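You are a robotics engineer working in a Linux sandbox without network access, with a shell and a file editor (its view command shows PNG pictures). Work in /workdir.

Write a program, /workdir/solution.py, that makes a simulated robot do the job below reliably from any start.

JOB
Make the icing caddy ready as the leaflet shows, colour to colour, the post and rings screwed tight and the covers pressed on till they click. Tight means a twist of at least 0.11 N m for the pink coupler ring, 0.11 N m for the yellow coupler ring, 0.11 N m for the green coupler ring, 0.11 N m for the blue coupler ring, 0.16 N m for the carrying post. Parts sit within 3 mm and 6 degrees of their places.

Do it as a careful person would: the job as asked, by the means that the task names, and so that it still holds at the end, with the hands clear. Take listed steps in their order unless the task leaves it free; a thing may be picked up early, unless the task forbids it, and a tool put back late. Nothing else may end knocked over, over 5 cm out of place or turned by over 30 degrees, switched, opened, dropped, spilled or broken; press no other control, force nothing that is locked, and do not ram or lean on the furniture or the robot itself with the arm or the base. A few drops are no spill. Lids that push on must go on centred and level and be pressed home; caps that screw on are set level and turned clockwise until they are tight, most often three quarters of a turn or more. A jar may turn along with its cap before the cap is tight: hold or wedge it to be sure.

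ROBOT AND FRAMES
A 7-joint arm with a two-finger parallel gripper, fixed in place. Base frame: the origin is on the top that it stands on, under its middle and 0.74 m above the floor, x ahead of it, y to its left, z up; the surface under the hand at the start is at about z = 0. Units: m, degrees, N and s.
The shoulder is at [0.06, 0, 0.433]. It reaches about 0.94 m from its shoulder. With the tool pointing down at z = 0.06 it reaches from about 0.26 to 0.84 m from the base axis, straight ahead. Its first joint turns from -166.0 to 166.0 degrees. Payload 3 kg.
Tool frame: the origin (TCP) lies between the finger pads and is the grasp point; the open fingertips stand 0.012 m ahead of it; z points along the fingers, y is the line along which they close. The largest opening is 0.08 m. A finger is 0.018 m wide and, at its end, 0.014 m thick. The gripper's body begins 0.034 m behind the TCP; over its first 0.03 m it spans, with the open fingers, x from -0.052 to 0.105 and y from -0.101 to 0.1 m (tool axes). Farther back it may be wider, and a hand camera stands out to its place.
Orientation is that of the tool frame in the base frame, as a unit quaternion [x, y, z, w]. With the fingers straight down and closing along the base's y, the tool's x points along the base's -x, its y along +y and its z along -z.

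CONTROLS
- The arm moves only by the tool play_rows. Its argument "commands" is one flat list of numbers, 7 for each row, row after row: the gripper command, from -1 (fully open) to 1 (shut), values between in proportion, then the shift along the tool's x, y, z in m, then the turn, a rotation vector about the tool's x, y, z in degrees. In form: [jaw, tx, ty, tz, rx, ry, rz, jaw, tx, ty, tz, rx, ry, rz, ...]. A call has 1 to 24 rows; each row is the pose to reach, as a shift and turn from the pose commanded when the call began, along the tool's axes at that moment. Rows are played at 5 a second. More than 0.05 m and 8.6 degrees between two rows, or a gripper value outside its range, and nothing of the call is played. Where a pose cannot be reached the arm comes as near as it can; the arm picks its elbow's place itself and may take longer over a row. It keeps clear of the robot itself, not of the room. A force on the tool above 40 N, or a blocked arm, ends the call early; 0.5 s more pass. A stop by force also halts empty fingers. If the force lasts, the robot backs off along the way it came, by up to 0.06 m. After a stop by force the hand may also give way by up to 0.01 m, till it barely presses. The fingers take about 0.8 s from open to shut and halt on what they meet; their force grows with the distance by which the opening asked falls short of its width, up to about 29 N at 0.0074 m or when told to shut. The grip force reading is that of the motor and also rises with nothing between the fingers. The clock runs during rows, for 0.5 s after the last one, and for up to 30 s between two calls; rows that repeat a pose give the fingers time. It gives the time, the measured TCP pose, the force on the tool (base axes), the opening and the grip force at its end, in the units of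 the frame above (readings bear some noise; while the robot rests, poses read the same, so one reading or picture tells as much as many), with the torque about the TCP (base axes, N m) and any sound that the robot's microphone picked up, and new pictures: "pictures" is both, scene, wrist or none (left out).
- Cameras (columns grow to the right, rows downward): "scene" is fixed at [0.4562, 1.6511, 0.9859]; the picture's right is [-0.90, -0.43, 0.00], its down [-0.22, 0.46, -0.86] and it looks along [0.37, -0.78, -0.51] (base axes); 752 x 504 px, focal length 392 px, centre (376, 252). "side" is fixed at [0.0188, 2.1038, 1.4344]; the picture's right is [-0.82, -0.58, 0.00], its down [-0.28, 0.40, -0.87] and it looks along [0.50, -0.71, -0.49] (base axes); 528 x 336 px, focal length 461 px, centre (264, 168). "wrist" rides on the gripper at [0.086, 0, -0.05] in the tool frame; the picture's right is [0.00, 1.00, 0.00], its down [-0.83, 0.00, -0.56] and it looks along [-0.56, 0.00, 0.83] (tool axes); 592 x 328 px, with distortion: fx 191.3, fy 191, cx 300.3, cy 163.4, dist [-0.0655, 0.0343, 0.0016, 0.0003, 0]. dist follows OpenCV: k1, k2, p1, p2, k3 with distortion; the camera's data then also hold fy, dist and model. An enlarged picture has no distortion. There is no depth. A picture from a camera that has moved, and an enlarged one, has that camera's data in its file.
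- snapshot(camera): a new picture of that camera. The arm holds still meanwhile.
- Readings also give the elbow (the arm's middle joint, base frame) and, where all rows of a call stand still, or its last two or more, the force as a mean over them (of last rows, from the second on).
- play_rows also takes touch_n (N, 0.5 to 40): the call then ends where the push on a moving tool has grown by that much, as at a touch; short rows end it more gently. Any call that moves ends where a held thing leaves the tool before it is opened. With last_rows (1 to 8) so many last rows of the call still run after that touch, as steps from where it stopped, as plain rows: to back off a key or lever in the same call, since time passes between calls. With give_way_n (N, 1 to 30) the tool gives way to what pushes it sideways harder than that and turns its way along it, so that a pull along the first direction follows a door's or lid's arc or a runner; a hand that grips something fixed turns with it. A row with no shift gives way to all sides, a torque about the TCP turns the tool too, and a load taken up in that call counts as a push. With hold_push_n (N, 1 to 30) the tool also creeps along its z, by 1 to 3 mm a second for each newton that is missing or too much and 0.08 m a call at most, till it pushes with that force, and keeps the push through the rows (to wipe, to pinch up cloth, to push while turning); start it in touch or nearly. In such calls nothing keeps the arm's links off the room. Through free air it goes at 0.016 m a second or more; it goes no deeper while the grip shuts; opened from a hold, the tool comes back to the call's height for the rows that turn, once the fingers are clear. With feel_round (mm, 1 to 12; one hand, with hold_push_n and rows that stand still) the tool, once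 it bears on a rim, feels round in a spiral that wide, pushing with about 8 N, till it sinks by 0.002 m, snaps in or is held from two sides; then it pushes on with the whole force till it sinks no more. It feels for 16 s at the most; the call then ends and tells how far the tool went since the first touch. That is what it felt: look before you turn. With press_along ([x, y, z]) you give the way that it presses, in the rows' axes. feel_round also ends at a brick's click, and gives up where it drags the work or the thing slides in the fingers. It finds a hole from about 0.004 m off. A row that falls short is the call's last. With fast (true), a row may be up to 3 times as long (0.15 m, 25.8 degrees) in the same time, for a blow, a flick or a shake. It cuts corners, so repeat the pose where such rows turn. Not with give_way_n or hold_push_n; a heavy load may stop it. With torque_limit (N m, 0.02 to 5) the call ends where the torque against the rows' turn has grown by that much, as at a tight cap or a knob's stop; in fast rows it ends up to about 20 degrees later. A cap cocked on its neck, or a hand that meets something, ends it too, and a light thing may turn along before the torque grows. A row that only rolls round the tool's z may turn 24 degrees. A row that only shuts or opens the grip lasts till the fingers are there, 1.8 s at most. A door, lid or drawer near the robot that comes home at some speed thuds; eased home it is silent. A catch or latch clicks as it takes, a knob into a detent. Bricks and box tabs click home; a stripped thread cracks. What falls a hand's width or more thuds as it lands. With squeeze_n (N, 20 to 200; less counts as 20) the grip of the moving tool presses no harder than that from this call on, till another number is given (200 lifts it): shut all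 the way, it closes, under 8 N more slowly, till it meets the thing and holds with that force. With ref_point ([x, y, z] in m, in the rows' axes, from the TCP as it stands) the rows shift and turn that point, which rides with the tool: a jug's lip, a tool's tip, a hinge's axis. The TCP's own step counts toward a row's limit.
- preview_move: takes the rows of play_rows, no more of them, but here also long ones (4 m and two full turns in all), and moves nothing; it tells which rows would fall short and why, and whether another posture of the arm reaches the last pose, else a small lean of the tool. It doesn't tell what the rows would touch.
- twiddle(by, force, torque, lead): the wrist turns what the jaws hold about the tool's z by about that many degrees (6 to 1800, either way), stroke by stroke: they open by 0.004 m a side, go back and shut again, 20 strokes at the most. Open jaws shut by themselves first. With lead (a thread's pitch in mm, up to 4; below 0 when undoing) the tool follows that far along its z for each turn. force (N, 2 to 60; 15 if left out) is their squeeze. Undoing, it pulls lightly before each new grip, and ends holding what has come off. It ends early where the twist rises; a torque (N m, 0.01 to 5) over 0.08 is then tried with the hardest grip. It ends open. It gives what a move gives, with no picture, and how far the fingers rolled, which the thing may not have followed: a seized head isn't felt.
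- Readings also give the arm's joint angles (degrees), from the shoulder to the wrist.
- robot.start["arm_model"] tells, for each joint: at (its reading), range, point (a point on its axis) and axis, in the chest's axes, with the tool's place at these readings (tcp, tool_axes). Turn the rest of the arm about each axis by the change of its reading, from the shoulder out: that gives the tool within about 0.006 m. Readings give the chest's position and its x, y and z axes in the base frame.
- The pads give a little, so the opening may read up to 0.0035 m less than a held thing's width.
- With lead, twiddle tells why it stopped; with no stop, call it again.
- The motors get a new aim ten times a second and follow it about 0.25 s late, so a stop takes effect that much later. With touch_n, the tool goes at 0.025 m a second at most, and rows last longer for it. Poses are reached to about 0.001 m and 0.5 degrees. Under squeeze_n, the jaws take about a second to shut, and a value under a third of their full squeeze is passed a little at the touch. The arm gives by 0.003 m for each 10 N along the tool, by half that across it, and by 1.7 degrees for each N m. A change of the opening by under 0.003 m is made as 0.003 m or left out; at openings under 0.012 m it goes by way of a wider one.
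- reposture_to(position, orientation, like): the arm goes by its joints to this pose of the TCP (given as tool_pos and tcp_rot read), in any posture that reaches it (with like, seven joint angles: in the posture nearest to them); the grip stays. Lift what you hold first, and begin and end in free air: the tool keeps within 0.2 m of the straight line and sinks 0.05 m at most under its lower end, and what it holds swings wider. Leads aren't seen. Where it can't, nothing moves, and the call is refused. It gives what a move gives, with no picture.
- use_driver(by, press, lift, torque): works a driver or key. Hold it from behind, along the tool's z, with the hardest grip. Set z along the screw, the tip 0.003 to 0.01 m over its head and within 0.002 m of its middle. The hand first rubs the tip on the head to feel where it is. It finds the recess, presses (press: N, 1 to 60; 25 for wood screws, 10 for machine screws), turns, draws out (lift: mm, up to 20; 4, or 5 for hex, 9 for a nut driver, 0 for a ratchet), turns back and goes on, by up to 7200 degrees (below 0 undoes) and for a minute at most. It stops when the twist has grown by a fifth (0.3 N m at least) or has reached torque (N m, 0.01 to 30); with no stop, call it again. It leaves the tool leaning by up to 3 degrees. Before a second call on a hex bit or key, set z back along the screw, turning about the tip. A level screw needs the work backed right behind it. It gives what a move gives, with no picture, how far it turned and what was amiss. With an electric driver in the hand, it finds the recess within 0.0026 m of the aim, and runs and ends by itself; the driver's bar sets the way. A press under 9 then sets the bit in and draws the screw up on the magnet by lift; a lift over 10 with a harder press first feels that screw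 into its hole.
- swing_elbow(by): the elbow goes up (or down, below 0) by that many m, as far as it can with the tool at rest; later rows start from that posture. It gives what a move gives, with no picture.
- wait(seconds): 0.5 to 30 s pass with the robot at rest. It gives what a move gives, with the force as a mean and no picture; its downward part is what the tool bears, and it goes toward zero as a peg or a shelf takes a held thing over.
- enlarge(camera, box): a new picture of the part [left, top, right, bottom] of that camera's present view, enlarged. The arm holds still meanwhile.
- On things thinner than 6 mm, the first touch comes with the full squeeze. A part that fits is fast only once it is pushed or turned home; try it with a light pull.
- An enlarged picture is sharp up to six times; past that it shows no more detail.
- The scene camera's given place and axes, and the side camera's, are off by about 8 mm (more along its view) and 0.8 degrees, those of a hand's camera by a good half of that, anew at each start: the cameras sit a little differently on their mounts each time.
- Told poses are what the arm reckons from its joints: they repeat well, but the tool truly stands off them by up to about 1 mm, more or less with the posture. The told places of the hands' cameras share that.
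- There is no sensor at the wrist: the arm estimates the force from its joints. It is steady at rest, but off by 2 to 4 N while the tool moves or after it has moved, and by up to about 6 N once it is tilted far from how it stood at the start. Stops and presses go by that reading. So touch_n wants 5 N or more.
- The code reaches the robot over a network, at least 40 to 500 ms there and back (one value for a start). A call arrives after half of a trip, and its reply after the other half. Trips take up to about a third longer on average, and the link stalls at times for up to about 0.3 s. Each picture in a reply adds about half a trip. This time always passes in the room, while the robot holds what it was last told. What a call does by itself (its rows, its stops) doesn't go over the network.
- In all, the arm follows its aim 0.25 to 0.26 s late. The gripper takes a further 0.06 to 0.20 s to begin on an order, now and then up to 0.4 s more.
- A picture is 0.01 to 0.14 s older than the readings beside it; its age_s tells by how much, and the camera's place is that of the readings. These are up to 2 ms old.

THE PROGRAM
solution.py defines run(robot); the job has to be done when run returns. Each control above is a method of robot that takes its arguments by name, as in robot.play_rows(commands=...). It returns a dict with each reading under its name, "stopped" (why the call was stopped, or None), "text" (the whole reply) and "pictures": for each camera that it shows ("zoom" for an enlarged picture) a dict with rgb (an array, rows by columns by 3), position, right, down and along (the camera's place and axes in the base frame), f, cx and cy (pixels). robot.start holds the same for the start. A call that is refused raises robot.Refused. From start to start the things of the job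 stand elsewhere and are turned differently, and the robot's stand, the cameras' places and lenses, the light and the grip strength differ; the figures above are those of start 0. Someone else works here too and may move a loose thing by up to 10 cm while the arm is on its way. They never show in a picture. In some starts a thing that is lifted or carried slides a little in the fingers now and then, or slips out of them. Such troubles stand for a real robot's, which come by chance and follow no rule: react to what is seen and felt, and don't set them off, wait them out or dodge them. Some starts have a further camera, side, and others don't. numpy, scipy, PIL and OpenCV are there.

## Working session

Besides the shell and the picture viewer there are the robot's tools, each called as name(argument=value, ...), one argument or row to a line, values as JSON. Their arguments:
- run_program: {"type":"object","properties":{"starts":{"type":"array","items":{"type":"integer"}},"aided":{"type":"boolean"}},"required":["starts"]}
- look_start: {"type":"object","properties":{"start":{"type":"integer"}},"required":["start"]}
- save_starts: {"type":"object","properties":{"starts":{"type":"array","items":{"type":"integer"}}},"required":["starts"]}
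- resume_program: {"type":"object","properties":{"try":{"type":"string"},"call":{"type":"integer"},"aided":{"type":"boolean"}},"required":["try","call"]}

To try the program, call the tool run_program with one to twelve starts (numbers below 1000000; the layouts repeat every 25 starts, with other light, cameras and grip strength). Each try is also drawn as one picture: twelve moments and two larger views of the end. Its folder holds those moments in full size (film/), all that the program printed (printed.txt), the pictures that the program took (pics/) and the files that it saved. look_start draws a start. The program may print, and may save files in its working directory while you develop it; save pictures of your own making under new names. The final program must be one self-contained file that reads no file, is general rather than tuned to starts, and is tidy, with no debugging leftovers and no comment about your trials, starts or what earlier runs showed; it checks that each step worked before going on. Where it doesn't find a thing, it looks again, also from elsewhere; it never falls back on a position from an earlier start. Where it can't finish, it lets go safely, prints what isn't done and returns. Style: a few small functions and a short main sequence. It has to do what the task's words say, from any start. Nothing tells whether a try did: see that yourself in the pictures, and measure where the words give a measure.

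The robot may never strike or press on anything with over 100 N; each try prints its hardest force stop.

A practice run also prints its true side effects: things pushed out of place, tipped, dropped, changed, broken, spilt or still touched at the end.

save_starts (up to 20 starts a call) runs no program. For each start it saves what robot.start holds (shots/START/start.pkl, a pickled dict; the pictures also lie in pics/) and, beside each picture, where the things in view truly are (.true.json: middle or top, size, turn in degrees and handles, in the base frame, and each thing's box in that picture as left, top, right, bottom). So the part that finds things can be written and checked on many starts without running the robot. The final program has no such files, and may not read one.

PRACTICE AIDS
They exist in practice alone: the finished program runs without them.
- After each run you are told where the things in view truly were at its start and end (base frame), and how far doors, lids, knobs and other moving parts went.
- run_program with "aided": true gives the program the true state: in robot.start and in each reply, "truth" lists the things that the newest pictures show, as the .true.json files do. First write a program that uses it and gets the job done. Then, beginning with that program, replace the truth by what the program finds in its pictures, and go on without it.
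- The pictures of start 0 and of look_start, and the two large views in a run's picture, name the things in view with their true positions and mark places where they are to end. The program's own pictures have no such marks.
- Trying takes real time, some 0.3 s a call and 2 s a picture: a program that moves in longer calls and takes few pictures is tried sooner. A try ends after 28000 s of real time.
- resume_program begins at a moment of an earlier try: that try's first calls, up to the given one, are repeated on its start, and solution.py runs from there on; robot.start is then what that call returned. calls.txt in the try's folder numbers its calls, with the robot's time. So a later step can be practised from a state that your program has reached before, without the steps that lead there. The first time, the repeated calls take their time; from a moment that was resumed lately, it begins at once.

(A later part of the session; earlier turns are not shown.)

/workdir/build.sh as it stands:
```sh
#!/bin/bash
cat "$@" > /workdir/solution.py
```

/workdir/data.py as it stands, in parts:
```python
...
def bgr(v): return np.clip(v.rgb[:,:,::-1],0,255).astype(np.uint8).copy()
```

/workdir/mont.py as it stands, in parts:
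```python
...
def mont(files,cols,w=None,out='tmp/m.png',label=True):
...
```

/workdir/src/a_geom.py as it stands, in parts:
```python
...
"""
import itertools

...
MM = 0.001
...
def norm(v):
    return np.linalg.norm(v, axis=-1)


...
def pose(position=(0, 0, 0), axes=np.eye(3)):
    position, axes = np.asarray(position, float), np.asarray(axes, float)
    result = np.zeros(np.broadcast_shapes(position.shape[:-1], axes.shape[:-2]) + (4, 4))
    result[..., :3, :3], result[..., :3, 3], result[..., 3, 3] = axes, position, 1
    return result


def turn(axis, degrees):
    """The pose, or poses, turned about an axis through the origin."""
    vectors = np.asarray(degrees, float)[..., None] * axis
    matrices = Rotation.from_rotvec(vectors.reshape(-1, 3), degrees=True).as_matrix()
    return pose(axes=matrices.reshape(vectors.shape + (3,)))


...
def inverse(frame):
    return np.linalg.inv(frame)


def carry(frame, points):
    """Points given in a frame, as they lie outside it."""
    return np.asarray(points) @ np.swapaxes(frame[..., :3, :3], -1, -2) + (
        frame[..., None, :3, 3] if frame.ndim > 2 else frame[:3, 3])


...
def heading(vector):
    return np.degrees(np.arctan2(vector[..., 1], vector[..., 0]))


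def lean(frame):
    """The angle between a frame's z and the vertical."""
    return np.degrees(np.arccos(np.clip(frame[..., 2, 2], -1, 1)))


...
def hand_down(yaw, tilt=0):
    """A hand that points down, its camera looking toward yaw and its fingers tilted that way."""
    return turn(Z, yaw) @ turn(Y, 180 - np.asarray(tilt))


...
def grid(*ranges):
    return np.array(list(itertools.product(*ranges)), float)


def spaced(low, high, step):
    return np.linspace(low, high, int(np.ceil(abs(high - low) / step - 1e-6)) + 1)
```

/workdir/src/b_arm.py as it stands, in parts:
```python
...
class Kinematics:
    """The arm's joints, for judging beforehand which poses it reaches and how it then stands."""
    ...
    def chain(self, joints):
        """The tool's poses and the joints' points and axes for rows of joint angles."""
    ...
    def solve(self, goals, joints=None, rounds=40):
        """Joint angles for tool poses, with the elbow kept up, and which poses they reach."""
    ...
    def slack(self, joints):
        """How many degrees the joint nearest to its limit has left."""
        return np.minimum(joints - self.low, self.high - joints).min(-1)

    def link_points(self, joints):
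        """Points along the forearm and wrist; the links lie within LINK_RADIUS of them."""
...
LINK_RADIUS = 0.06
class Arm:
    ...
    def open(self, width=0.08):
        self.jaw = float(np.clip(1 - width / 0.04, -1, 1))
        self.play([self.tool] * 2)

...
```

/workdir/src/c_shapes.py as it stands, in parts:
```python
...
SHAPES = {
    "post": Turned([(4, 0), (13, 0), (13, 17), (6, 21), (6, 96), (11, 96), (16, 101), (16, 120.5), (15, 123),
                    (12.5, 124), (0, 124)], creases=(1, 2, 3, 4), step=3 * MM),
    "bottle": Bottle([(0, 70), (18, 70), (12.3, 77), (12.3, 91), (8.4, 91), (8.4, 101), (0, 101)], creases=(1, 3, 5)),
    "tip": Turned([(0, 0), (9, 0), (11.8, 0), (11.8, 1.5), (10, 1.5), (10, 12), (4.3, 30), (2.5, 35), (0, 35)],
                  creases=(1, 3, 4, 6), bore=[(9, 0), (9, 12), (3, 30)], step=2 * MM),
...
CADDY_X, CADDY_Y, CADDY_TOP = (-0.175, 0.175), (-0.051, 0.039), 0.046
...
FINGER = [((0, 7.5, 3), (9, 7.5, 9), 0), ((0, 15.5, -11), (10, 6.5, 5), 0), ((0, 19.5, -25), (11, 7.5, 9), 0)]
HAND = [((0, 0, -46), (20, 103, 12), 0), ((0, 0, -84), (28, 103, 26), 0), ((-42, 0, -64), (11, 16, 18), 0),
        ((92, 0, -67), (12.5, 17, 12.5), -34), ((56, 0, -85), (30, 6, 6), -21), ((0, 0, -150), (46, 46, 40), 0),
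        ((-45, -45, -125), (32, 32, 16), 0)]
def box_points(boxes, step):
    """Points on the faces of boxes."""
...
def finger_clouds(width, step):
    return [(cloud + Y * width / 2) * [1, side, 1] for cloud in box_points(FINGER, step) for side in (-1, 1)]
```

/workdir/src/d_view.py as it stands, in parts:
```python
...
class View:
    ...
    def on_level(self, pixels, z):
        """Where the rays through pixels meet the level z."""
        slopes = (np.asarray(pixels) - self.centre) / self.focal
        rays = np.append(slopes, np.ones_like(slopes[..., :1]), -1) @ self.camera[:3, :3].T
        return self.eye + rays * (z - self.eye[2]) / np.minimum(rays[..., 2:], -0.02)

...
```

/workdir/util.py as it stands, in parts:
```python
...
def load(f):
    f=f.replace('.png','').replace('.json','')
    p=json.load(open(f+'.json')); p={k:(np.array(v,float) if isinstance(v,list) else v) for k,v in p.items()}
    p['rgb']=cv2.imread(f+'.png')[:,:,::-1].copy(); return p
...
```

```bash
cd /workdir && cat exp3.py data.py util.py mont.py
```

```text
def view_pose(arm, target, direction, distance, yaws, tilts=(-35, -21, -10, 0, 12, 24)):
    options = grid(yaws, tilts)
    hands = hand_down(options[:, 0], options[:, 1])
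    eye = target + unit(np.array(direction, float)) * distance
    hands[:, :3, 3] = eye - hands[:, :3, :3] @ arm.mount.told[:3, 3]
    sight = unit(target - eye) @ hands[:, :3, :3]
    aside = np.degrees(np.arccos(sight @ [-np.sin(np.radians(22)), 0, np.cos(np.radians(22))]))
    joints, ok = arm.kinematics.solve(hands)
    cost = aside + 0.03 * np.abs(joints - arm.joints).sum(1) + 1000 * ~ok + np.maximum(0, 15 - arm.kinematics.slack(joints))
    best = cost.argmin()
    return hands[best], joints[best], cost[best]

def run(robot):
    import time, pickle
    arm = Arm(robot); arm.mount = mount = Mount(robot.start["pictures"]["wrist"], arm.tool); log = []
    def snap(tag, target, zoom):
        r = robot.enlarge(camera="wrist", box=mount.box(carry(inverse(arm.tool), target), zoom))
        log.append((tag, r["pictures"]["zoom"], arm.width, arm.joints, r.get("truth")))
        return View(r["pictures"]["zoom"], mount, arm.width)
    def go(tag, target, direction, distance, yaws, zoom, **k):
        T, q, cost = view_pose(arm, target, direction, distance, yaws, **k)
        if cost > 500: print(tag, 'unreachable'); return None
        t = arm.reply['clock']
        arm.swing(T, q); e1 = arm.off(T); d1=(arm.joints - q).round(0); arm.move(T)
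        print(tag, 'cost %.0f' % cost, q.round(0), d1, (arm.joints - q).round(0), 'off %.4f %.4f' % (e1, arm.off(T)), 'dt %.1f' % (arm.reply['clock'] - t), arm.reply['stopped'])
        return snap(tag, target, zoom)
    arm.reach(shifted(arm.tool, Z * (0.42 - arm.tool[2, 3])))
    p = unit(arm.tool[:3, 3] * [1, 1, 0]) * 0.55
    v = go('wide', p, Z, 0.6, [heading(p)], 1.0, tilts=(-28,))
    caddy, q = spot_caddy(v); print('caddy', caddy[:3, 3].round(4), heading(caddy[:3, 0]), q)
    c, yaw = caddy[:3, 3], heading(caddy[:3, 0]); views = []
    for y, d in ((-90, (0, 0, 1)), (-90, (0, -0.5, 1)), (0, (-0.4, -0.1, 1)), (180, (0.4, -0.1, 1)), (90, (0, -0.4, 1)), (-90, (0, 0.35, 1))):
        v = go('cal', c, caddy[:3, :3] @ d, 0.40, yaw + y + np.array([-30, -15, 0, 15, 30]), 2.4, tilts=(-50, -35, -21, -10, 0, 12))
        if v: views.append(v)
    caddy, q = fit(views, CADDY, caddy, (0.02, 0.02, 0.005, 0.05, 0.05, 10), (8 * MM, 6 * MM, 4 * MM) + FINE, mount_leeway=(0.005,) * 3 + (0.5,) * 3)
    print('caddy', caddy[:3, 3].round(4), heading(caddy[:3, 0]), q, 'mount', mount.correction[:3, 3].round(4), turn_between(np.eye(4), mount.correction).round(2))
    for x in np.arange(-0.45, 0.56, 0.11):
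        go('survey', carry(caddy, [x, -0.03, -0.03]), Z, 0.44, [yaw, yaw + 180], 2.6, tilts=(-30, -21, -10))
    pickle.dump((robot.start['pictures']['wrist'], robot.start['tool_pos'], robot.start['tcp_rot'], log), open('log.pkl', 'wb'))
from solution import *
import pickle
np.set_printoptions(precision=4,suppress=True,linewidth=160)
def load_run(d):
    pic,tp,tr,log=pickle.load(open(d+'/log.pkl','rb'))
    m=Mount(pic,pose(tp,Rotation.from_quat(tr).as_matrix()))
    V={}; truth={}
    for tag,p,w,q,t in log:
        V.setdefault(tag,[]).append(View(p,m,w))
        for x in t or []: truth[(x['name'],tuple(x['centre']))]=x
    c,_=spot_caddy(V['wide'][0])
    c,q=fit(V['cal'],CADDY,c,(0.02,0.02,0.005,0.05,0.05,10),(8*MM,6*MM,4*MM)+FINE,mount_leeway=(0.005,)*3+(0.5,)*3)
    return m,V,c,list(truth.values())
def bgr(v): return np.clip(v.rgb[:,:,::-1],0,255).astype(np.uint8).copy()
import json,cv2,numpy as np
from scipy.spatial.transform import Rotation as Rot
def load(f):
    f=f.replace('.png','').replace('.json','')
    p=json.load(open(f+'.json')); p={k:(np.array(v,float) if isinstance(v,list) else v) for k,v in p.items()}
    p['rgb']=cv2.imread(f+'.png')[:,:,::-1].copy(); return p
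def ray(p,uv):
    uv=np.atleast_2d(np.array(uv,float)); x=(uv[:,0]-p['cx'])/p['f']; y=(uv[:,1]-p['cy'])/p['f']
    return p['along']+x[:,None]*p['right']+y[:,None]*p['down']
def onplane(p,uv,n,d):
    r=ray(p,uv); n=np.array(n,float); t=(d-p['position']@n)/(r@n); return p['position']+r*t[:,None]
import sys,cv2,numpy as np
def mont(files,cols,w=None,out='tmp/m.png',label=True):
    ims=[cv2.imread(f) if isinstance(f,str) else f for f in files]
    if w is None: w=max(i.shape[1] for i in ims)
    ims=[cv2.resize(i,(w,int(i.shape[0]*w/i.shape[1])),interpolation=cv2.INTER_AREA if w<i.shape[1] else cv2.INTER_CUBIC) for i in ims]
    h=max(i.shape[0] for i in ims)
    rows=(len(ims)+cols-1)//cols
    M=np.zeros((rows*h,cols*w,3),np.uint8)
    for k,i in enumerate(ims):
        i=i.copy()
        if label and isinstance(files[k],str):
            t='/'.join(files[k].split('/')[-3:]).replace('pics/','').replace('.png','')
            cv2.putText(i,t,(3,12),0,0.4,(0,0,0),3);cv2.putText(i,t,(3,12),0,0.4,(255,255,255),1)
        M[k//cols*h:k//cols*h+i.shape[0],k%cols*w:k%cols*w+w]=i
    cv2.imwrite(out,M)
if __name__=='__main__':
    mont(sys.argv[4:],int(sys.argv[1]),int(sys.argv[2]) or None,sys.argv[3])
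```

View /workdir/start0/pics/000_scene.png

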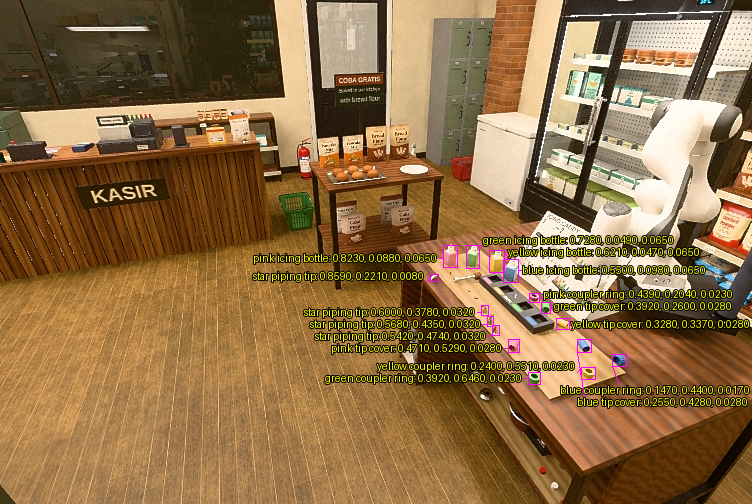

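```bash
cd /workdir && ls runs runs/005_start0/pics | tr '\n' ' ' | sed 's/_zoom.json//g' | cut -c1-1500; python3 - <<'E'
import glob
from mont import mont
fs=[f for f in sorted(glob.glob('runs/005_start0/pics/*.png')) if int(f.split('/')[-1][:3]) in (30,38,42,47,51,54,55,58,63,66,70,74,77,20,25,34)]
print(fs)
mont(fs,3,592,'tmp/m.png')
E
```

```text
runs: 002_start1 003_start0 004_start0 005_start0 006_start0 006_start11 006_start3 006_start5 006_start6 006_start9  runs/005_start0/pics: 000_scene.json 000_scene.png 000_side.json 000_side.png 000_wrist.json 000_wrist.png 003 003_zoom.png 006 006_zoom.png 007 007_zoom.png 010 010_zoom.png 014 014_zoom.png 020 020_zoom.png 023 023_zoom.png 027 027_zoom.png 031 031_zoom.png 034 034_zoom.png 038 038_zoom.png 042 042_zoom.png 047 047_zoom.png 051 051_zoom.png 054 054_zoom.png 058 058_zoom.png 063 063_zoom.png 066 066_zoom.png 070 070_zoom.png 074 074_zoom.png 077 077_zoom.png 
['runs/005_start0/pics/020_zoom.png', 'runs/005_start0/pics/034_zoom.png', 'runs/005_start0/pics/038_zoom.png', 'runs/005_start0/pics/042_zoom.png', 'runs/005_start0/pics/047_zoom.png', 'runs/005_start0/pics/051_zoom.png', 'runs/005_start0/pics/054_zoom.png', 'runs/005_start0/pics/058_zoom.png', 'runs/005_start0/pics/063_zoom.png', 'runs/005_start0/pics/066_zoom.png', 'runs/005_start0/pics/070_zoom.png', 'runs/005_start0/pics/074_zoom.png', 'runs/005_start0/pics/077_zoom.png']
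```

View /workdir/tmp/m.png

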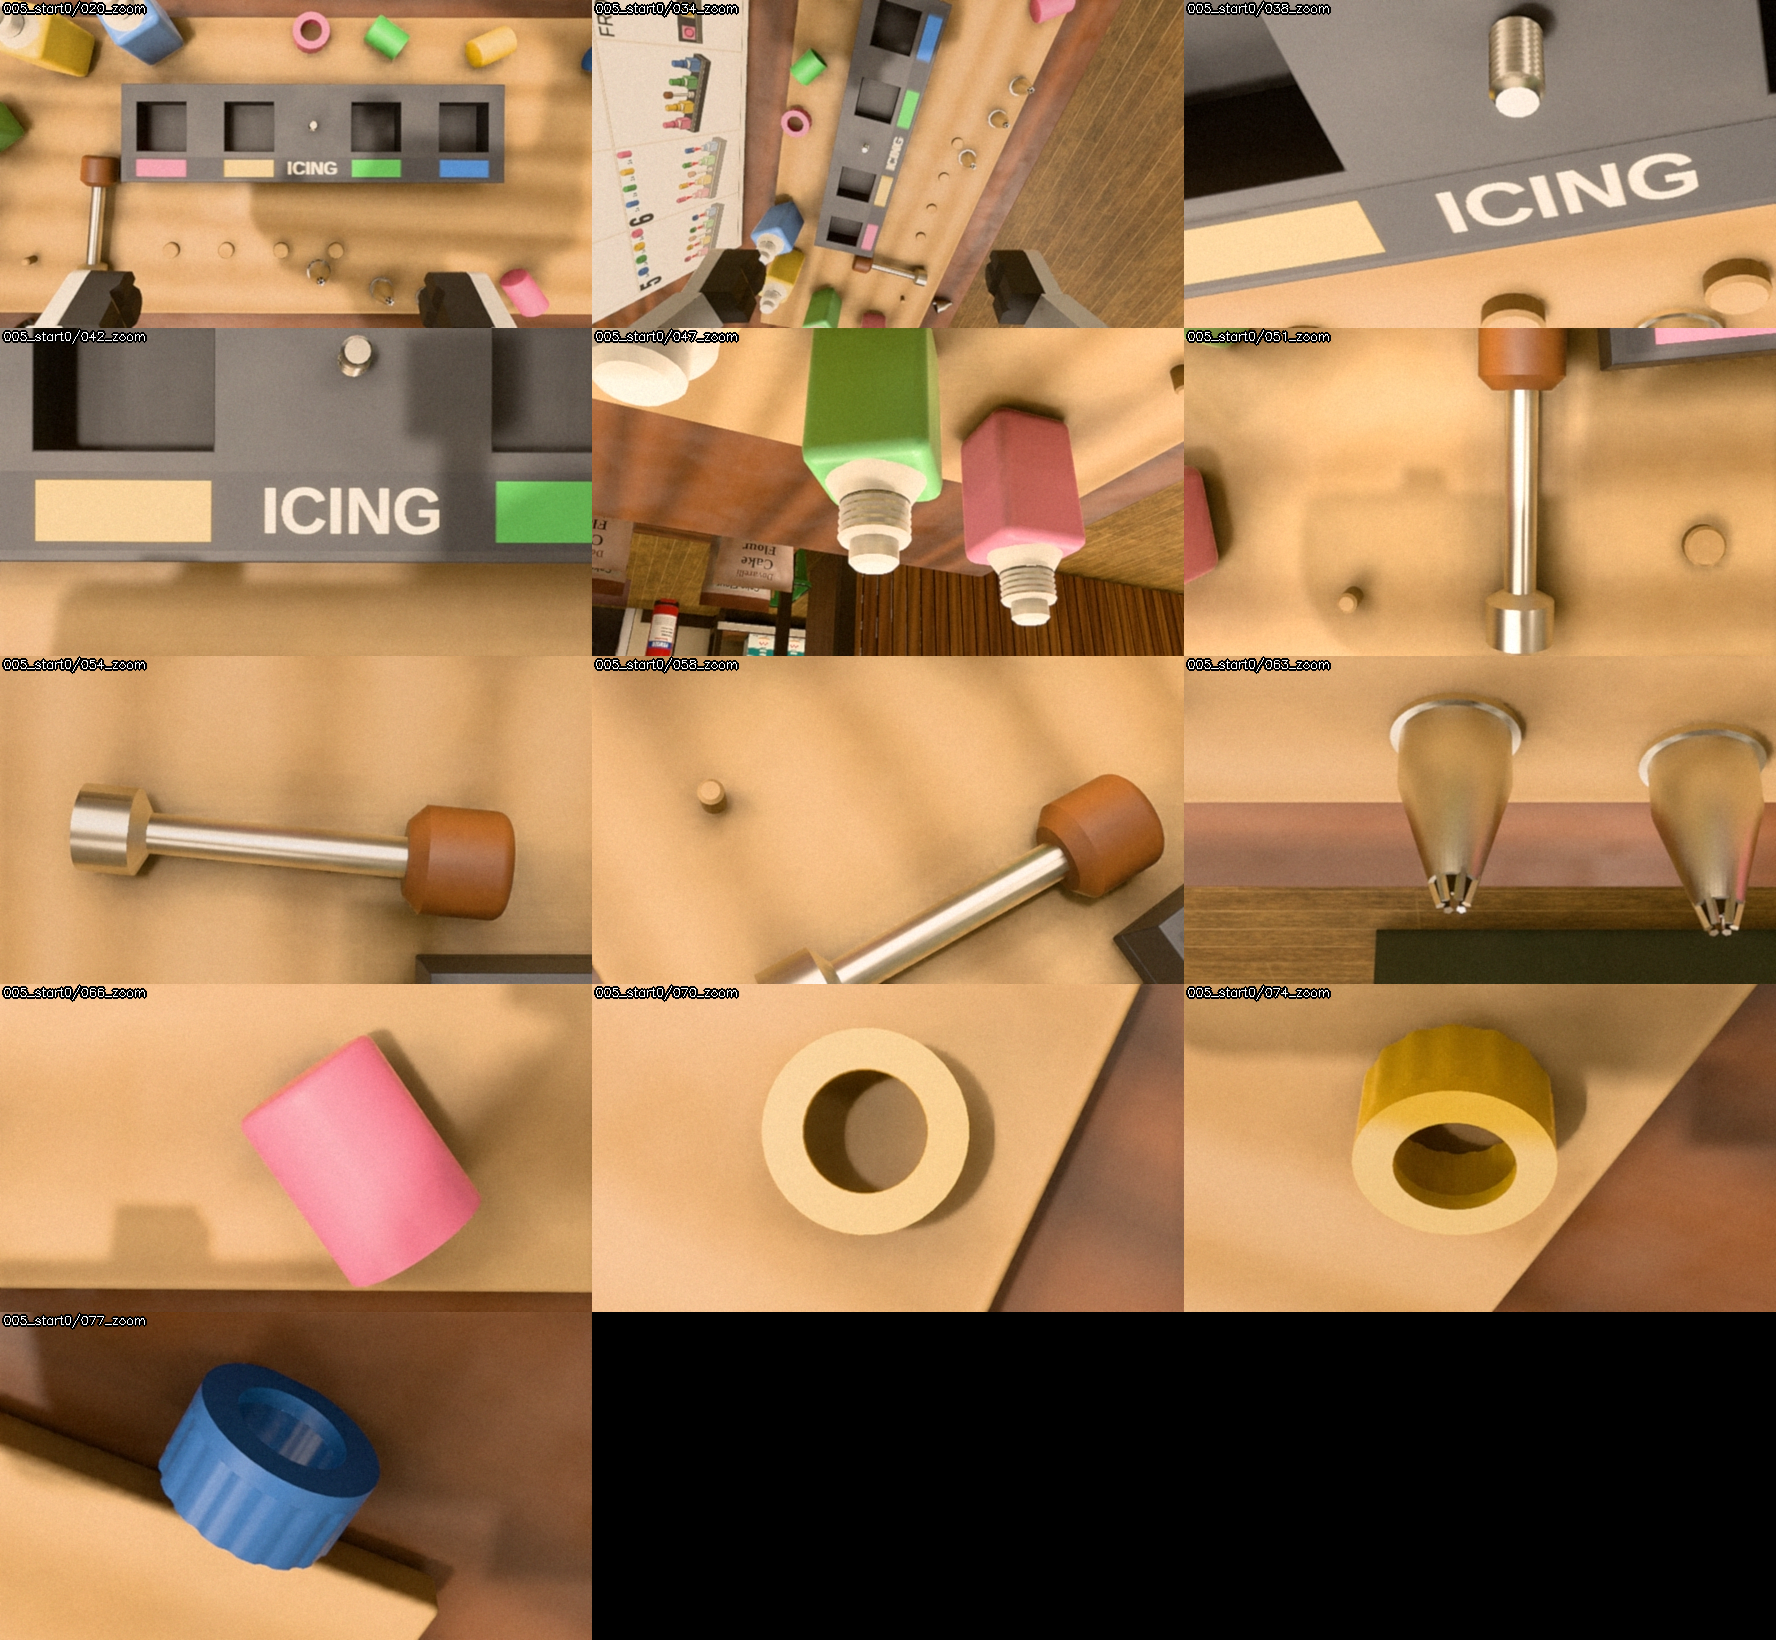

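```bash
cd /workdir && python3 - <<'E'
from data import *
from mont import mont
ims=[]
for s in (0,3,5,6,9):
    m,V,c,t=pickle.load(open(f'tmp/r{s}.pkl','rb'))
    ims.append(bgr(V['wide'][0])); ims.append(cv2.imread(f'runs/006_start{s}/pics/000_wrist.png'))
    print(s,c[:3,3],heading(c[:3,0]),carry(inverse(c),[0,0,0]),V['wide'][0].eye)
mont(ims,3,592,'tmp/m.png')
print(t[0])
E
ls shots/0 shots/0/pics; cat truth_list.py
```

```text
0 [0.5052 0.2718 0.0469] 134.91382092203128 [ 0.1642  0.5496 -0.0468] [0.2878 0.4698 0.6003]
3 [0.363  0.413  0.0478] 134.99617117276998 [-0.0354  0.5487 -0.0478] [0.1145 0.5332 0.6062]
5 [ 0.5499 -0.1638  0.047 ] 90.05393112186556 [ 0.1644  0.5497 -0.047 ] [0.523  0.1732 0.5908]
6 [0.3642 0.4988 0.0461] -179.93438328536007 [ 0.3647  0.4984 -0.0461] [0.2279 0.5045 0.6009]
9 [0.5405 0.2356 0.0466] 135.01503302245132 [ 0.2158  0.5487 -0.0466] [0.3805 0.3949 0.6037]
{'name': 'pink icing bottle', 'centre': [0.671, 0.012, 0.065], 'size': [0.044, 0.044, 0.101], 'yaw': -154.0, 'tilt': 0, 'foot_top_z': [0.014, 0.115]}
shots/0:
pics
start.pkl

shots/0/pics:
000_scene.json
000_scene.png
000_scene.true.json
000_side.json
000_side.png
000_side.true.json
000_wrist.json
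000_wrist.png
000_wrist.true.json
import json,glob,sys,pickle
import numpy as np
for s in range(13):
    T={}
    for f in glob.glob(f'shots/{s}/pics/*.true.json'):
        for t in json.load(open(f))['things']:
            T[(t['name'],tuple(t['centre']))]=t
    d=pickle.load(open(f'shots/{s}/start.pkl','rb'))
    print('== start',s,d['tool_pos'],list(d['pictures']), np.round(d['pictures']['scene']['position'],2), d['pictures']['scene']['f'], d['pictures']['wrist']['f'],d['pictures']['wrist']['rgb'].shape)
    for k in sorted(T):
        t=T[k]
        print('   %-22s'%t['name'],t['centre'],t['size'],'yaw',t['yaw'],'tilt',t['tilt'],'r=%.2f'%np.hypot(*t['centre'][:2]))
```

View /workdir/tmp/m.png

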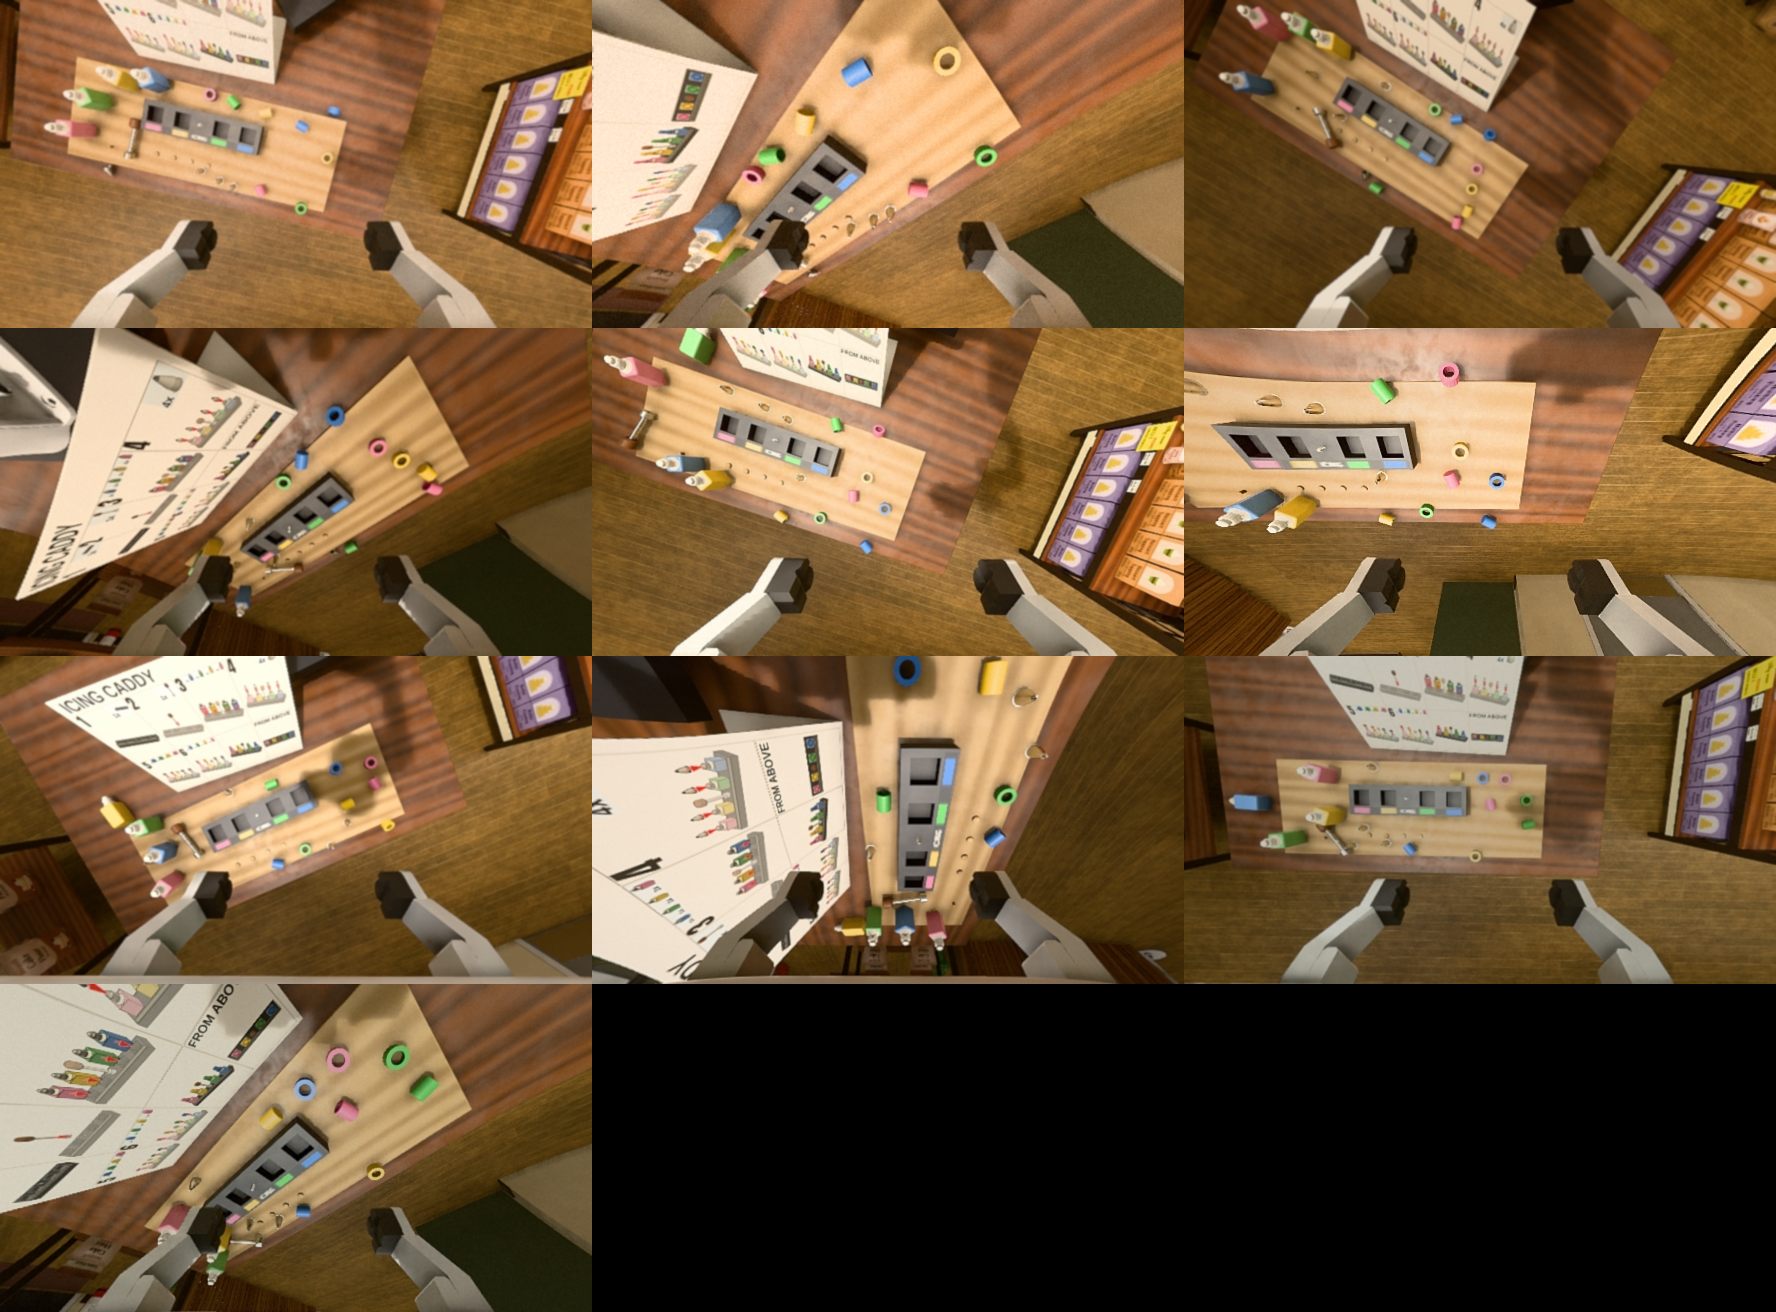

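```bash
cd /workdir && python3 - <<'E'
from data import *
for s in (6,3,9,0,5):
    m,V,c,t=pickle.load(open(f'tmp/r{s}.pkl','rb'))
    v=V['wide'][0]
    rgb=v.rgb
    sat=1-rgb.min(2)/(rgb.max(2)+1)
    mask=((sat<0.27)&(rgb.max(2)>0.75*np.percentile(rgb.max(2),97))&~v.fingers).astype(np.uint8)
    n,l,st,_=cv2.connectedComponentsWithStats(mask)
    k=1+st[1:,4].argmax()
    hull=cv2.convexHull(np.argwhere(l==k)[:,::-1].astype(np.int32))
    poly=cv2.approxPolyDP(hull,2.5,True)[:,0]
    print(s,poly.tolist())
    print(carry(inverse(c),v.on_level(poly.astype(float),0)).round(3)[:,:2].tolist(), 'eye',carry(inverse(c),v.eye))
    if s==6:
        P=carry(inverse(c),v.on_level(poly.astype(float),0))
        for z in (0.2,0.25,0.28,0.3,0.32): print(z,carry(inverse(c),v.on_level(poly.astype(float),z)).round(3)[:,:2].tolist())
E
```

```text
6 [[302, 92], [176, 135], [45, 46], [162, 0], [284, 0]]
[[0.206, 0.133], [-0.218, 0.178], [-0.456, 0.581], [-0.066, 0.545], [0.265, 0.395]] eye [ 0.1363 -0.0059  0.5548]
0.2 [[0.183, 0.087], [-0.1, 0.117], [-0.259, 0.386], [0.001, 0.362], [0.222, 0.262]]
0.25 [[0.177, 0.075], [-0.071, 0.102], [-0.21, 0.337], [0.018, 0.316], [0.211, 0.228]]
0.28 [[0.174, 0.069], [-0.053, 0.092], [-0.18, 0.308], [0.028, 0.289], [0.205, 0.208]]
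0.3 [[0.171, 0.064], [-0.041, 0.086], [-0.161, 0.288], [0.035, 0.27], [0.201, 0.195]]
0.32 [[0.169, 0.059], [-0.029, 0.08], [-0.141, 0.269], [0.042, 0.252], [0.196, 0.182]]
3 [[350, 9], [301, 110], [186, 38], [173, 0], [341, 0]]
[[0.171, 0.513], [0.21, 0.184], [-0.203, 0.171], [-0.288, 0.243], [0.134, 0.519]] eye [0.2608 0.0908 0.5584]
9 [[321, 98], [188, 92], [123, 0], [339, 0]]
[[0.292, 0.145], [-0.127, 0.155], [-0.31, 0.417], [0.337, 0.429]] eye [0.2256 0.0004 0.5571]
0 [[273, 83], [139, 54], [98, 0], [271, 0]]
[[0.171, 0.176], [-0.249, 0.166], [-0.389, 0.289], [0.114, 0.406]] eye [0.2936 0.0141 0.5535]
5 [[288, 78], [151, 39], [128, 0], [296, 0], [302, 21]]
[[0.243, 0.199], [-0.178, 0.173], [-0.266, 0.254], [0.197, 0.413], [0.232, 0.365]] eye [0.3369 0.0266 0.5438]
```

```bash
cd /workdir
python3 - <<'E'
from data import *
s=pickle.load(open('shots/0/start.pkl','rb'))
print(s['arm_model'])
k=Kinematics(s)
T,p,a=k.chain(np.zeros((1,7)))
print(T[0],p[0],a[0],sep='\n')
E
python3 truth_list.py | awk '/==/{print; next} {if ($0 !~ /tilt 0 /) print}' | grep -v "cover" | cut -c1-130
```

```text
{'at': [62.51, 11.21, 1.02, 131.45, -0.33, 37.33, 63.76], 'range': [[-164.0, 164.0], [-99.0, 99.0], [-164.0, 164.0], [6.0, 174.0], [-164.0, 164.0], [-33.0, 179.0], [-209.0, 119.0]], 'point': [[0.06, 0.0, 0.0], [0.06, 0.0, 0.0], [0.0884, 0.0545, 0.31], [0.1244, 0.127, 0.294], [0.2567, 0.3945, 0.0387], [0.2567, 0.3945, 0.0387], [0.2956, 0.4735, -0.0683]], 'axis': [[0.0, 0.0, 1.0], [-0.8871, 0.4616, 0.0], [0.0898, 0.1725, 0.9809], [-0.895, 0.446, 0.0035], [0.268, 0.5441, -0.795], [-0.8971, 0.4419, 0.0], [0.0001, 0.0002, -1.0]], 'slides': [False, False, False, False, False, False, False], 'tcp': [0.2957, 0.4735, -0.1683], 'tool_axes': [[-1.0, -0.0002, -0.0001], [-0.0002, 1.0, 0.0002], [0.0001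, 0.0002, -1.0]]}
[[ 1.     -0.0001 -0.     -0.028 ]
 [ 0.0001  1.     -0.      0.    ]
 [ 0.      0.      1.      1.34  ]
 [ 0.      0.      0.      1.    ]]
[[ 0.06    0.      0.4329]
 [ 0.06    0.      0.4329]
 [ 0.06   -0.      0.7489]
 [ 0.1425  0.      0.749 ]
 [ 0.0601  0.      1.133 ]
 [ 0.0601  0.      1.133 ]
 [-0.0279  0.      1.24  ]]
[[ 0.      0.      1.    ]
 [ 0.      1.      0.    ]
 [ 0.0001 -0.      1.    ]
 [-0.      1.      0.    ]
 [ 0.     -0.      1.    ]
 [-0.      1.      0.    ]
 [-0.     -0.      1.    ]]
== start 0 [0.2957, 0.4736, 0.2648] ['scene', 'wrist', 'side'] [0.46 1.65 0.99] 391.9 191.3 (328, 592, 3)
   blue coupler ring      [0.147, 0.44, 0.017] [0.035, 0.035, 0.018] yaw -48.0 tilt 90 r=0.46
   star piping tip        [0.859, 0.221, 0.008] [0.024, 0.022, 0.035] yaw -45.0 tilt 107 r=0.89
== start 1 [0.4835, 0.2823, 0.2764] ['scene', 'wrist', 'side'] [0.27 2.42 0.99] 604.1 191.3 (328, 592, 3)
   star piping tip        [0.618, 0.49, 0.008] [0.024, 0.022, 0.035] yaw 137.0 tilt 107 r=0.79
== start 2 [0.5471, 0.1032, 0.3701] ['scene', 'wrist', 'side'] [0.33 1.8  1.19] 524.4 191.3 (328, 592, 3)
== start 3 [0.094, 0.444, 0.3589] ['scene', 'wrist', 'side'] [0.1  1.91 1.04] 537.0 191.3 (328, 592, 3)
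   blue coupler ring      [0.091, 0.511, 0.018] [0.035, 0.035, 0.018] yaw 124.0 tilt 40 r=0.52
   star piping tip        [0.514, 0.558, 0.008] [0.024, 0.022, 0.035] yaw -38.0 tilt 107 r=0.76
== start 4 [0.1441, 0.5135, 0.3624] ['scene', 'wrist', 'side'] [0.25 1.6  0.96] 409.4 191.3 (328, 592, 3)
   green icing bottle     [0.671, -0.006, 0.022] [0.044, 0.044, 0.101] yaw -125.0 tilt 90 r=0.67
   star piping tip        [0.548, 0.53, 0.008] [0.024, 0.022, 0.035] yaw 124.0 tilt 107 r=0.76
== start 5 [0.488, 0.1636, 0.3657] ['scene', 'wrist', 'side'] [1.22 0.78 0.8 ] 377.9 191.3 (328, 592, 3)
   green icing bottle     [0.355, -0.456, 0.022] [0.044, 0.044, 0.101] yaw 146.0 tilt 90 r=0.58
   pink coupler ring      [0.425, 0.098, 0.017] [0.035, 0.035, 0.018] yaw 161.0 tilt 38 r=0.44
== start 6 [0.2006, 0.4501, 0.2855] ['scene', 'wrist', 'side'] [-0.62  1.37  0.79] 399.3 191.3 (328, 592, 3)
   yellow coupler ring    [0.009, 0.695, 0.017] [0.035, 0.035, 0.018] yaw 139.0 tilt 37 r=0.70
   yellow icing bottle    [0.776, 0.302, 0.022] [0.044, 0.044, 0.101] yaw -82.0 tilt 90 r=0.83
== start 7 [0.4874, 0.2746, 0.2621] ['scene', 'wrist', 'side'] [0.51 1.62 1.55] 484.3 191.3 (328, 592, 3)
== start 8 [0.4315, 0.1232, 0.3303] ['scene', 'wrist', 'side'] [0.09 1.11 0.78] 433.7 191.3 (328, 592, 3)
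   blue coupler ring      [0.242, 0.288, 0.017] [0.035, 0.035, 0.018] yaw -21.0 tilt 36 r=0.38
== start 9 [0.327, 0.337, 0.293] ['scene', 'wrist', 'side'] [0.06 1.69 0.65] 579.2 191.3 (328, 592, 3)
   blue icing bottle      [0.915, -0.11, 0.022] [0.044, 0.044, 0.101] yaw 165.0 tilt 90 r=0.92
== start 10 [0.2008, 0.5089, 0.3499] ['scene', 'wrist', 'side'] [-0.08  1.35  0.56] 527.6 191.3 (328, 592, 3)
== start 11 [0.2258, 0.4745, 0.3511] ['scene', 'wrist', 'side'] [-0.85  1.23  1.13] 537.3 191.3 (328, 592, 3)
   green icing bottle     [0.862, 0.272, 0.022] [0.044, 0.044, 0.101] yaw -75.0 tilt 90 r=0.90
== start 12 [0.2309, 0.4982, 0.2881] ['scene', 'wrist', 'side'] [0.54 2.07 0.98] 487.8 191.3 (328, 592, 3)
   carrying post          [0.69, -0.051, 0.029] [0.032, 0.032, 0.124] yaw 169.0 tilt 88 r=0.69
```

```bash
cd /workdir && cat > src/e_world.py <<'E'


# ---------------------------------------------------------------- the table and what is on it

# The board's frame lies under the caddy's, on the table. Pegs are given as x, y, radius and top.
BOARD_X, BOARD_Y, BOARD_TOP = (-0.42, 0.42), (-0.187, 0.111), 0.014
PEGS = [(x, -0.124, 0.007, 0.018) for x in (-0.14, -0.085, -0.03, 0.025)] + [(-0.28, -0.135, 0.004, 0.03)]
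STUD = (0, 0, 0.004, CADDY_TOP + 0.014)
LEAFLET_HALF, LEAFLET_DEPTH, LEAFLET_TOP = 0.21, 0.149, 0.257
LEAFLET_CORNERS = np.array([(-LEAFLET_HALF, 0, 0), (LEAFLET_HALF, 0, 0), (LEAFLET_HALF, LEAFLET_DEPTH, LEAFLET_TOP),
                            (-LEAFLET_HALF, LEAFLET_DEPTH, LEAFLET_TOP)])
MAP_CORNER, MAP_SIZE = np.array([-0.9, -0.4]), np.array([1700, 1000])


class Part:
    """A loose part. Its place is where it has been put on the caddy, if it has."""

    def __init__(self, kind, colour, frame):
        self.kind, self.colour, self.frame, self.shape = kind, colour, frame, SHAPES[kind]
        self.place = None

    def __str__(self):
        return f"{self.colour} {self.kind}" if self.colour else self.kind

    @property
    def middle(self):
        return carry(self.frame, self.shape.middle)


def disc(radius):
    return cv2.getStructuringElement(cv2.MORPH_ELLIPSE, (2 * radius + 1,) * 2)


class Relief:
    """The height of whatever stands on each square millimetre of the table."""

    def __init__(self, board, heights):
        self.board, self.heights, self.widened = board, heights, {0: heights}

    @staticmethod
    def bare(board, leaflet):
        """The relief of the board, the caddy and the leaflet's stand."""
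        x, y = np.meshgrid(*[corner + np.arange(size) * MM for corner, size in zip(MAP_CORNER, MAP_SIZE)])
        local = carry(inverse(leaflet) @ board, np.stack([x, y, 0 * x], -1))
        heights = (np.abs(local[..., 0]) < LEAFLET_HALF) * LEAFLET_TOP * np.maximum(
            0, 1 - np.abs(local[..., 1] / LEAFLET_DEPTH - 1))
        for (left, right), (front, back), top in ((BOARD_X, BOARD_Y, BOARD_TOP), (CADDY_X, CADDY_Y, CADDY_TOP)):
            heights[(x > left) & (x < right) & (y > front) & (y < back)] = top
        for peg_x, peg_y, radius, top in PEGS + [STUD]:
            heights[np.hypot(x - peg_x, y - peg_y) < radius] = top
        return Relief(board, heights.astype(np.float32))

    def cells(self, points):
        local = (points[..., :2] - self.board[:2, 3]) @ self.board[:2, :2]
        cells = np.clip((local - MAP_CORNER) / MM + 0.5, 0, MAP_SIZE - 1).astype(np.int32)
        return cells[..., 1], cells[..., 0]

    def with_parts(self, parts):
        heights = self.heights.copy()
        for part in parts:
            points = carry(part.frame, part.shape.skin)
            np.maximum.at(heights, self.cells(points), points[:, 2].astype(np.float32))
        return Relief(self.board, heights)

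    def top(self, points, margin=0):
        """The greatest height within so many mm of each point."""
        if margin not in self.widened:
            reached = max(done for done in self.widened if done < margin)
            heights = self.widened[reached]
            for step in np.diff([*range(reached, margin, 4), margin]):
                heights = cv2.dilate(heights, disc(step))
            self.widened[margin] = heights
        return self.widened[margin][self.cells(points)]

    def room(self, frames, cloud, margins, beneath):
        """The widest of some sideways margins, in mm, that a cloud of points keeps in each frame."""
        room, left = np.zeros(len(frames)), np.arange(len(frames))
        points = carry(frames.astype(np.float32), cloud.astype(np.float32))
        for margin in margins:
            clear = (points[..., 2] - self.top(points, margin) > beneath).all(1)
            left, points = left[clear], points[clear]
            room[left] = margin
        return room
E
cat > src/f_plan.py <<'E'


# ---------------------------------------------------------------- choosing grips and ways

GAP = 6 * MM
HAND_CLOUD = np.vstack(box_points(HAND, 10 * MM))
HAND_CORNERS = np.vstack(box_points(HAND, 1))

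# Where each kind of part may be held: from and to along its axis, its width there (mm) and a cost.
BANDS = {
    "post": [(101, 121, 32, 0), (40, 75, 12, 3)],
    "bottle": [(78, 91, 24.6, 0), (35, 66, 44, 0.5)],
    "tip": [(1.5, 12, 20, 0)],
    "ring": [(0, 18, 34.4, 0)],
    "cover": [(0, 33, 28, 0)],
}


def distance_to(boxes, points):
    """How near the nearest of some points comes to boxes, for each row of points."""
    gaps = [norm(np.maximum(np.abs(carry(inverse(pose(np.multiply(middle, MM)) @ turn(Y, angle)), points))
                            - np.multiply(half, MM), 0)) for middle, half, angle in boxes]
    return np.min(gaps, axis=(0, 2), initial=1)


class Grip:
    """A way to hold a part: the tool's pose in the part's frame, with the pads across its axis."""

    def __init__(self, frame, width, tilt, cost):
        self.frame, self.width, self.tilt, self.cost = frame, width, tilt, cost


def band_grips(shape, low, high, width, cost):
    """For each tilt and depth of the fingers, the grip that bears best on a band of a part."""
    line, skin = Z * spaced(low, high, MM)[:, None], shape.skin[::max(1, len(shape.skin) // 1500)]
    wider = skin[skin[:, 1] > width / 2 + MM / 2] - Y * width / 2
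    for tilt, back in grid(np.arange(-90, 91, 7.5), (0, 3 * MM, 6 * MM)):
        heights = spaced(low - 9 * MM, high + 12 * MM, 1.5 * MM)
        frames = pose(Z * heights[:, None]) @ hand_down(0, tilt) @ pose(-Z * (3 * MM + back))
        on_pad = (np.abs(carry(inverse(frames), line) - Z * 3 * MM) < 8.5 * MM).all(2)
        bearing = on_pad.sum(1) * MM - 0.05 * np.abs(heights - (low + high) / 2)
        bearing *= distance_to(HAND, carry(inverse(frames), skin)) > 6 * MM
        bearing *= distance_to(FINGER, carry(inverse(frames), wider)) > 1.4 * MM
        if bearing.max() > 6 * MM:
            yield Grip(frames[bearing.argmax()], width, tilt, cost + 0.015 / bearing.max() + back / 0.01)


@functools.cache
def grips_of(kind):
    return [grip for *sizes, cost in BANDS[kind] for grip in band_grips(SHAPES[kind], *np.multiply(sizes, MM), cost)]


def hand_costs(kinematics, relief, hands, width):
    """How awkward each pose of the open hand is (infinite where it cannot be), and its joint angles."""
    costs, joints = np.full(len(hands), np.inf), np.zeros((len(hands), 7))
    left = np.flatnonzero((lean(hands) > 115) & (relief.room(hands, HAND_CORNERS, (5,), 4 * MM) > 0))
    fingers = relief.room(hands[left], np.vstack(finger_clouds(width + 2 * GAP, 3 * MM)), (2, 3, 4), 1.2 * MM)
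    left, fingers = left[fingers > 0], fingers[fingers > 0]
    body = relief.room(hands[left], HAND_CLOUD, (5, 9, 15), 4 * MM)
    left, tightness = left[body > 0], (8 / fingers - 2)[body > 0] + 15 / body[body > 0] - 1
    if len(left):
        joints[left], reached = kinematics.solve(hands[left])
        links = kinematics.link_points(joints[left])
        reached &= (links[..., 2] - relief.top(links, 45) > LINK_RADIUS).all(1)
        strain = (np.maximum(0, 25 - kinematics.slack(joints[left])) / 12) ** 2
        costs[left] = np.where(reached, tightness + strain + ((180 - lean(hands[left])) / 45) ** 2, np.inf)
    return costs, joints


def best_hands(kinematics, relief, frames, grips, extra=0):
    """For each grip, the best of a part's frames to hold it in: cost, tool pose and joint angles."""
    best = {}
    for width in {grip.width for grip in grips}:
        alike = [grip for grip in grips if grip.width == width]
        hands = frames @ np.array([grip.frame for grip in alike])[:, None]
        costs, joints = hand_costs(kinematics, relief, hands.reshape(-1, 4, 4), width)
        costs, joints = costs.reshape(len(alike), -1) + extra, joints.reshape(len(alike), -1, 7)
        for row, (grip, column) in enumerate(zip(alike, costs.argmin(1))):
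            if np.isfinite(costs[row, column]):
                best[grip] = costs[row, column], hands[row, column], joints[row, column]
    return best
E
sed -i 's/^import itertools/import functools\nimport itertools/' src/a_geom.py
./build.sh src/[a-f]_*.py && python3 - <<'E'
from data import *
import time
for k in SHAPES:
    t=time.time(); g=grips_of(k); print(k,len(g),len(SHAPES[k].skin),'%.1fs'%(time.time()-t))
    print('  ',[(x.tilt,round(x.width*1e3),(x.frame[[0,2],3]*1e3).round(1).tolist(),round(x.cost,1)) for x in g if x.tilt in(0,45,-60)].__repr__().replace('np.float64',''))
print(len(HAND_CLOUD),len(np.vstack(finger_clouds(0.03,0.003))))
E
```

```text
post 111 10194 3.3s
   [((-60.0), 32, [2.6, 112.5], (0.8)), ((-60.0), 32, [5.2, 114.0], (1.1)), ((-60.0), 32, [7.8, 114.1], (1.6)), ((0.0), 32, [-0.0, 115.5], (0.8)), ((0.0), 32, [-0.0, 115.6], (1.2)), ((0.0), 32, [-0.0, 115.6], (1.5)), ((45.0), 32, [-2.1, 113.2], (0.7)), ((45.0), 32, [-4.2, 113.8], (1.1)), ((45.0), 32, [-6.4, 114.5], (1.5)), ((-60.0), 12, [2.6, 59.0], (3.8)), ((-60.0), 12, [5.2, 60.5], (4.1)), ((-60.0), 12, [7.8, 62.0], (4.6))]
bottle 125 20765 2.6s
   [((-60.0), 25, [2.6, 91.2], (1.3)), ((-60.0), 25, [5.2, 91.2], (1.5)), ((-60.0), 25, [7.8, 88.3], (1.8)), ((0.0), 25, [-0.0, 89.7], (1.2)), ((0.0), 25, [-0.0, 89.8], (1.5)), ((0.0), 25, [-0.0, 89.8], (1.8)), ((45.0), 25, [-2.1, 91.8], (1.1)), ((45.0), 25, [-4.2, 92.5], (1.7)), ((45.0), 25, [-6.4, 91.6], (2.1)), ((-60.0), 44, [2.6, 51.3], (1.3)), ((-60.0), 44, [5.2, 52.8], (1.6)), ((-60.0), 44, [7.8, 54.3], (2.1)), ((45.0), 44, [-2.1, 66.7], (1.6)), ((45.0), 44, [-4.2, 62.9], (1.8)), ((45.0), 44, [-6.4, 57.6], (2.0))]
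tip 50 2912 1.9s
   [((-60.0), 20, [5.2, 18.0], (2.3)), ((0.0), 20, [-0.0, 15.0], (1.7)), ((0.0), 20, [-0.0, 15.0], (2.0)), ((0.0), 20, [-0.0, 15.0], (2.3)), ((45.0), 20, [-2.1, 18.6], (2.0))]
ring 75 4348 1.7s
   [((-60.0), 34, [2.6, 10.5], (0.8)), ((-60.0), 34, [5.2, 12.0], (1.1)), ((-60.0), 34, [7.8, 12.0], (1.6)), ((0.0), 34, [-0.0, 12.0], (0.9)), ((0.0), 34, [-0.0, 12.0], (1.2)), ((0.0), 34, [-0.0, 12.0], (1.5)), ((45.0), 34, [-2.1, 11.1], (0.8)), ((45.0), 34, [-4.2, 11.7], (1.1)), ((45.0), 34, [-6.4, 12.4], (1.5))]
cover 75 4711 1.7s
   [((-60.0), 28, [2.6, 18.0], (0.8)), ((-60.0), 28, [5.2, 19.5], (1.0)), ((-60.0), 28, [7.8, 21.0], (1.6)), ((0.0), 28, [-0.0, 18.0], (0.9)), ((0.0), 28, [-0.0, 21.0], (1.2)), ((0.0), 28, [-0.0, 25.5], (1.5)), ((45.0), 28, [-2.1, 17.1], (0.6)), ((45.0), 28, [-4.2, 20.7], (1.0)), ((45.0), 28, [-6.4, 22.9], (1.5))]
1840 1200
```

```bash
cd /workdir && python3 - <<'E'
from data import *
from mont import mont
m,V,c,t=pickle.load(open('tmp/r3.pkl','rb'))
ims=[bgr(v) for v in V['survey'][:9]]
mont(ims,3,592,'tmp/m.png')
E
```

```text
(no output)
```

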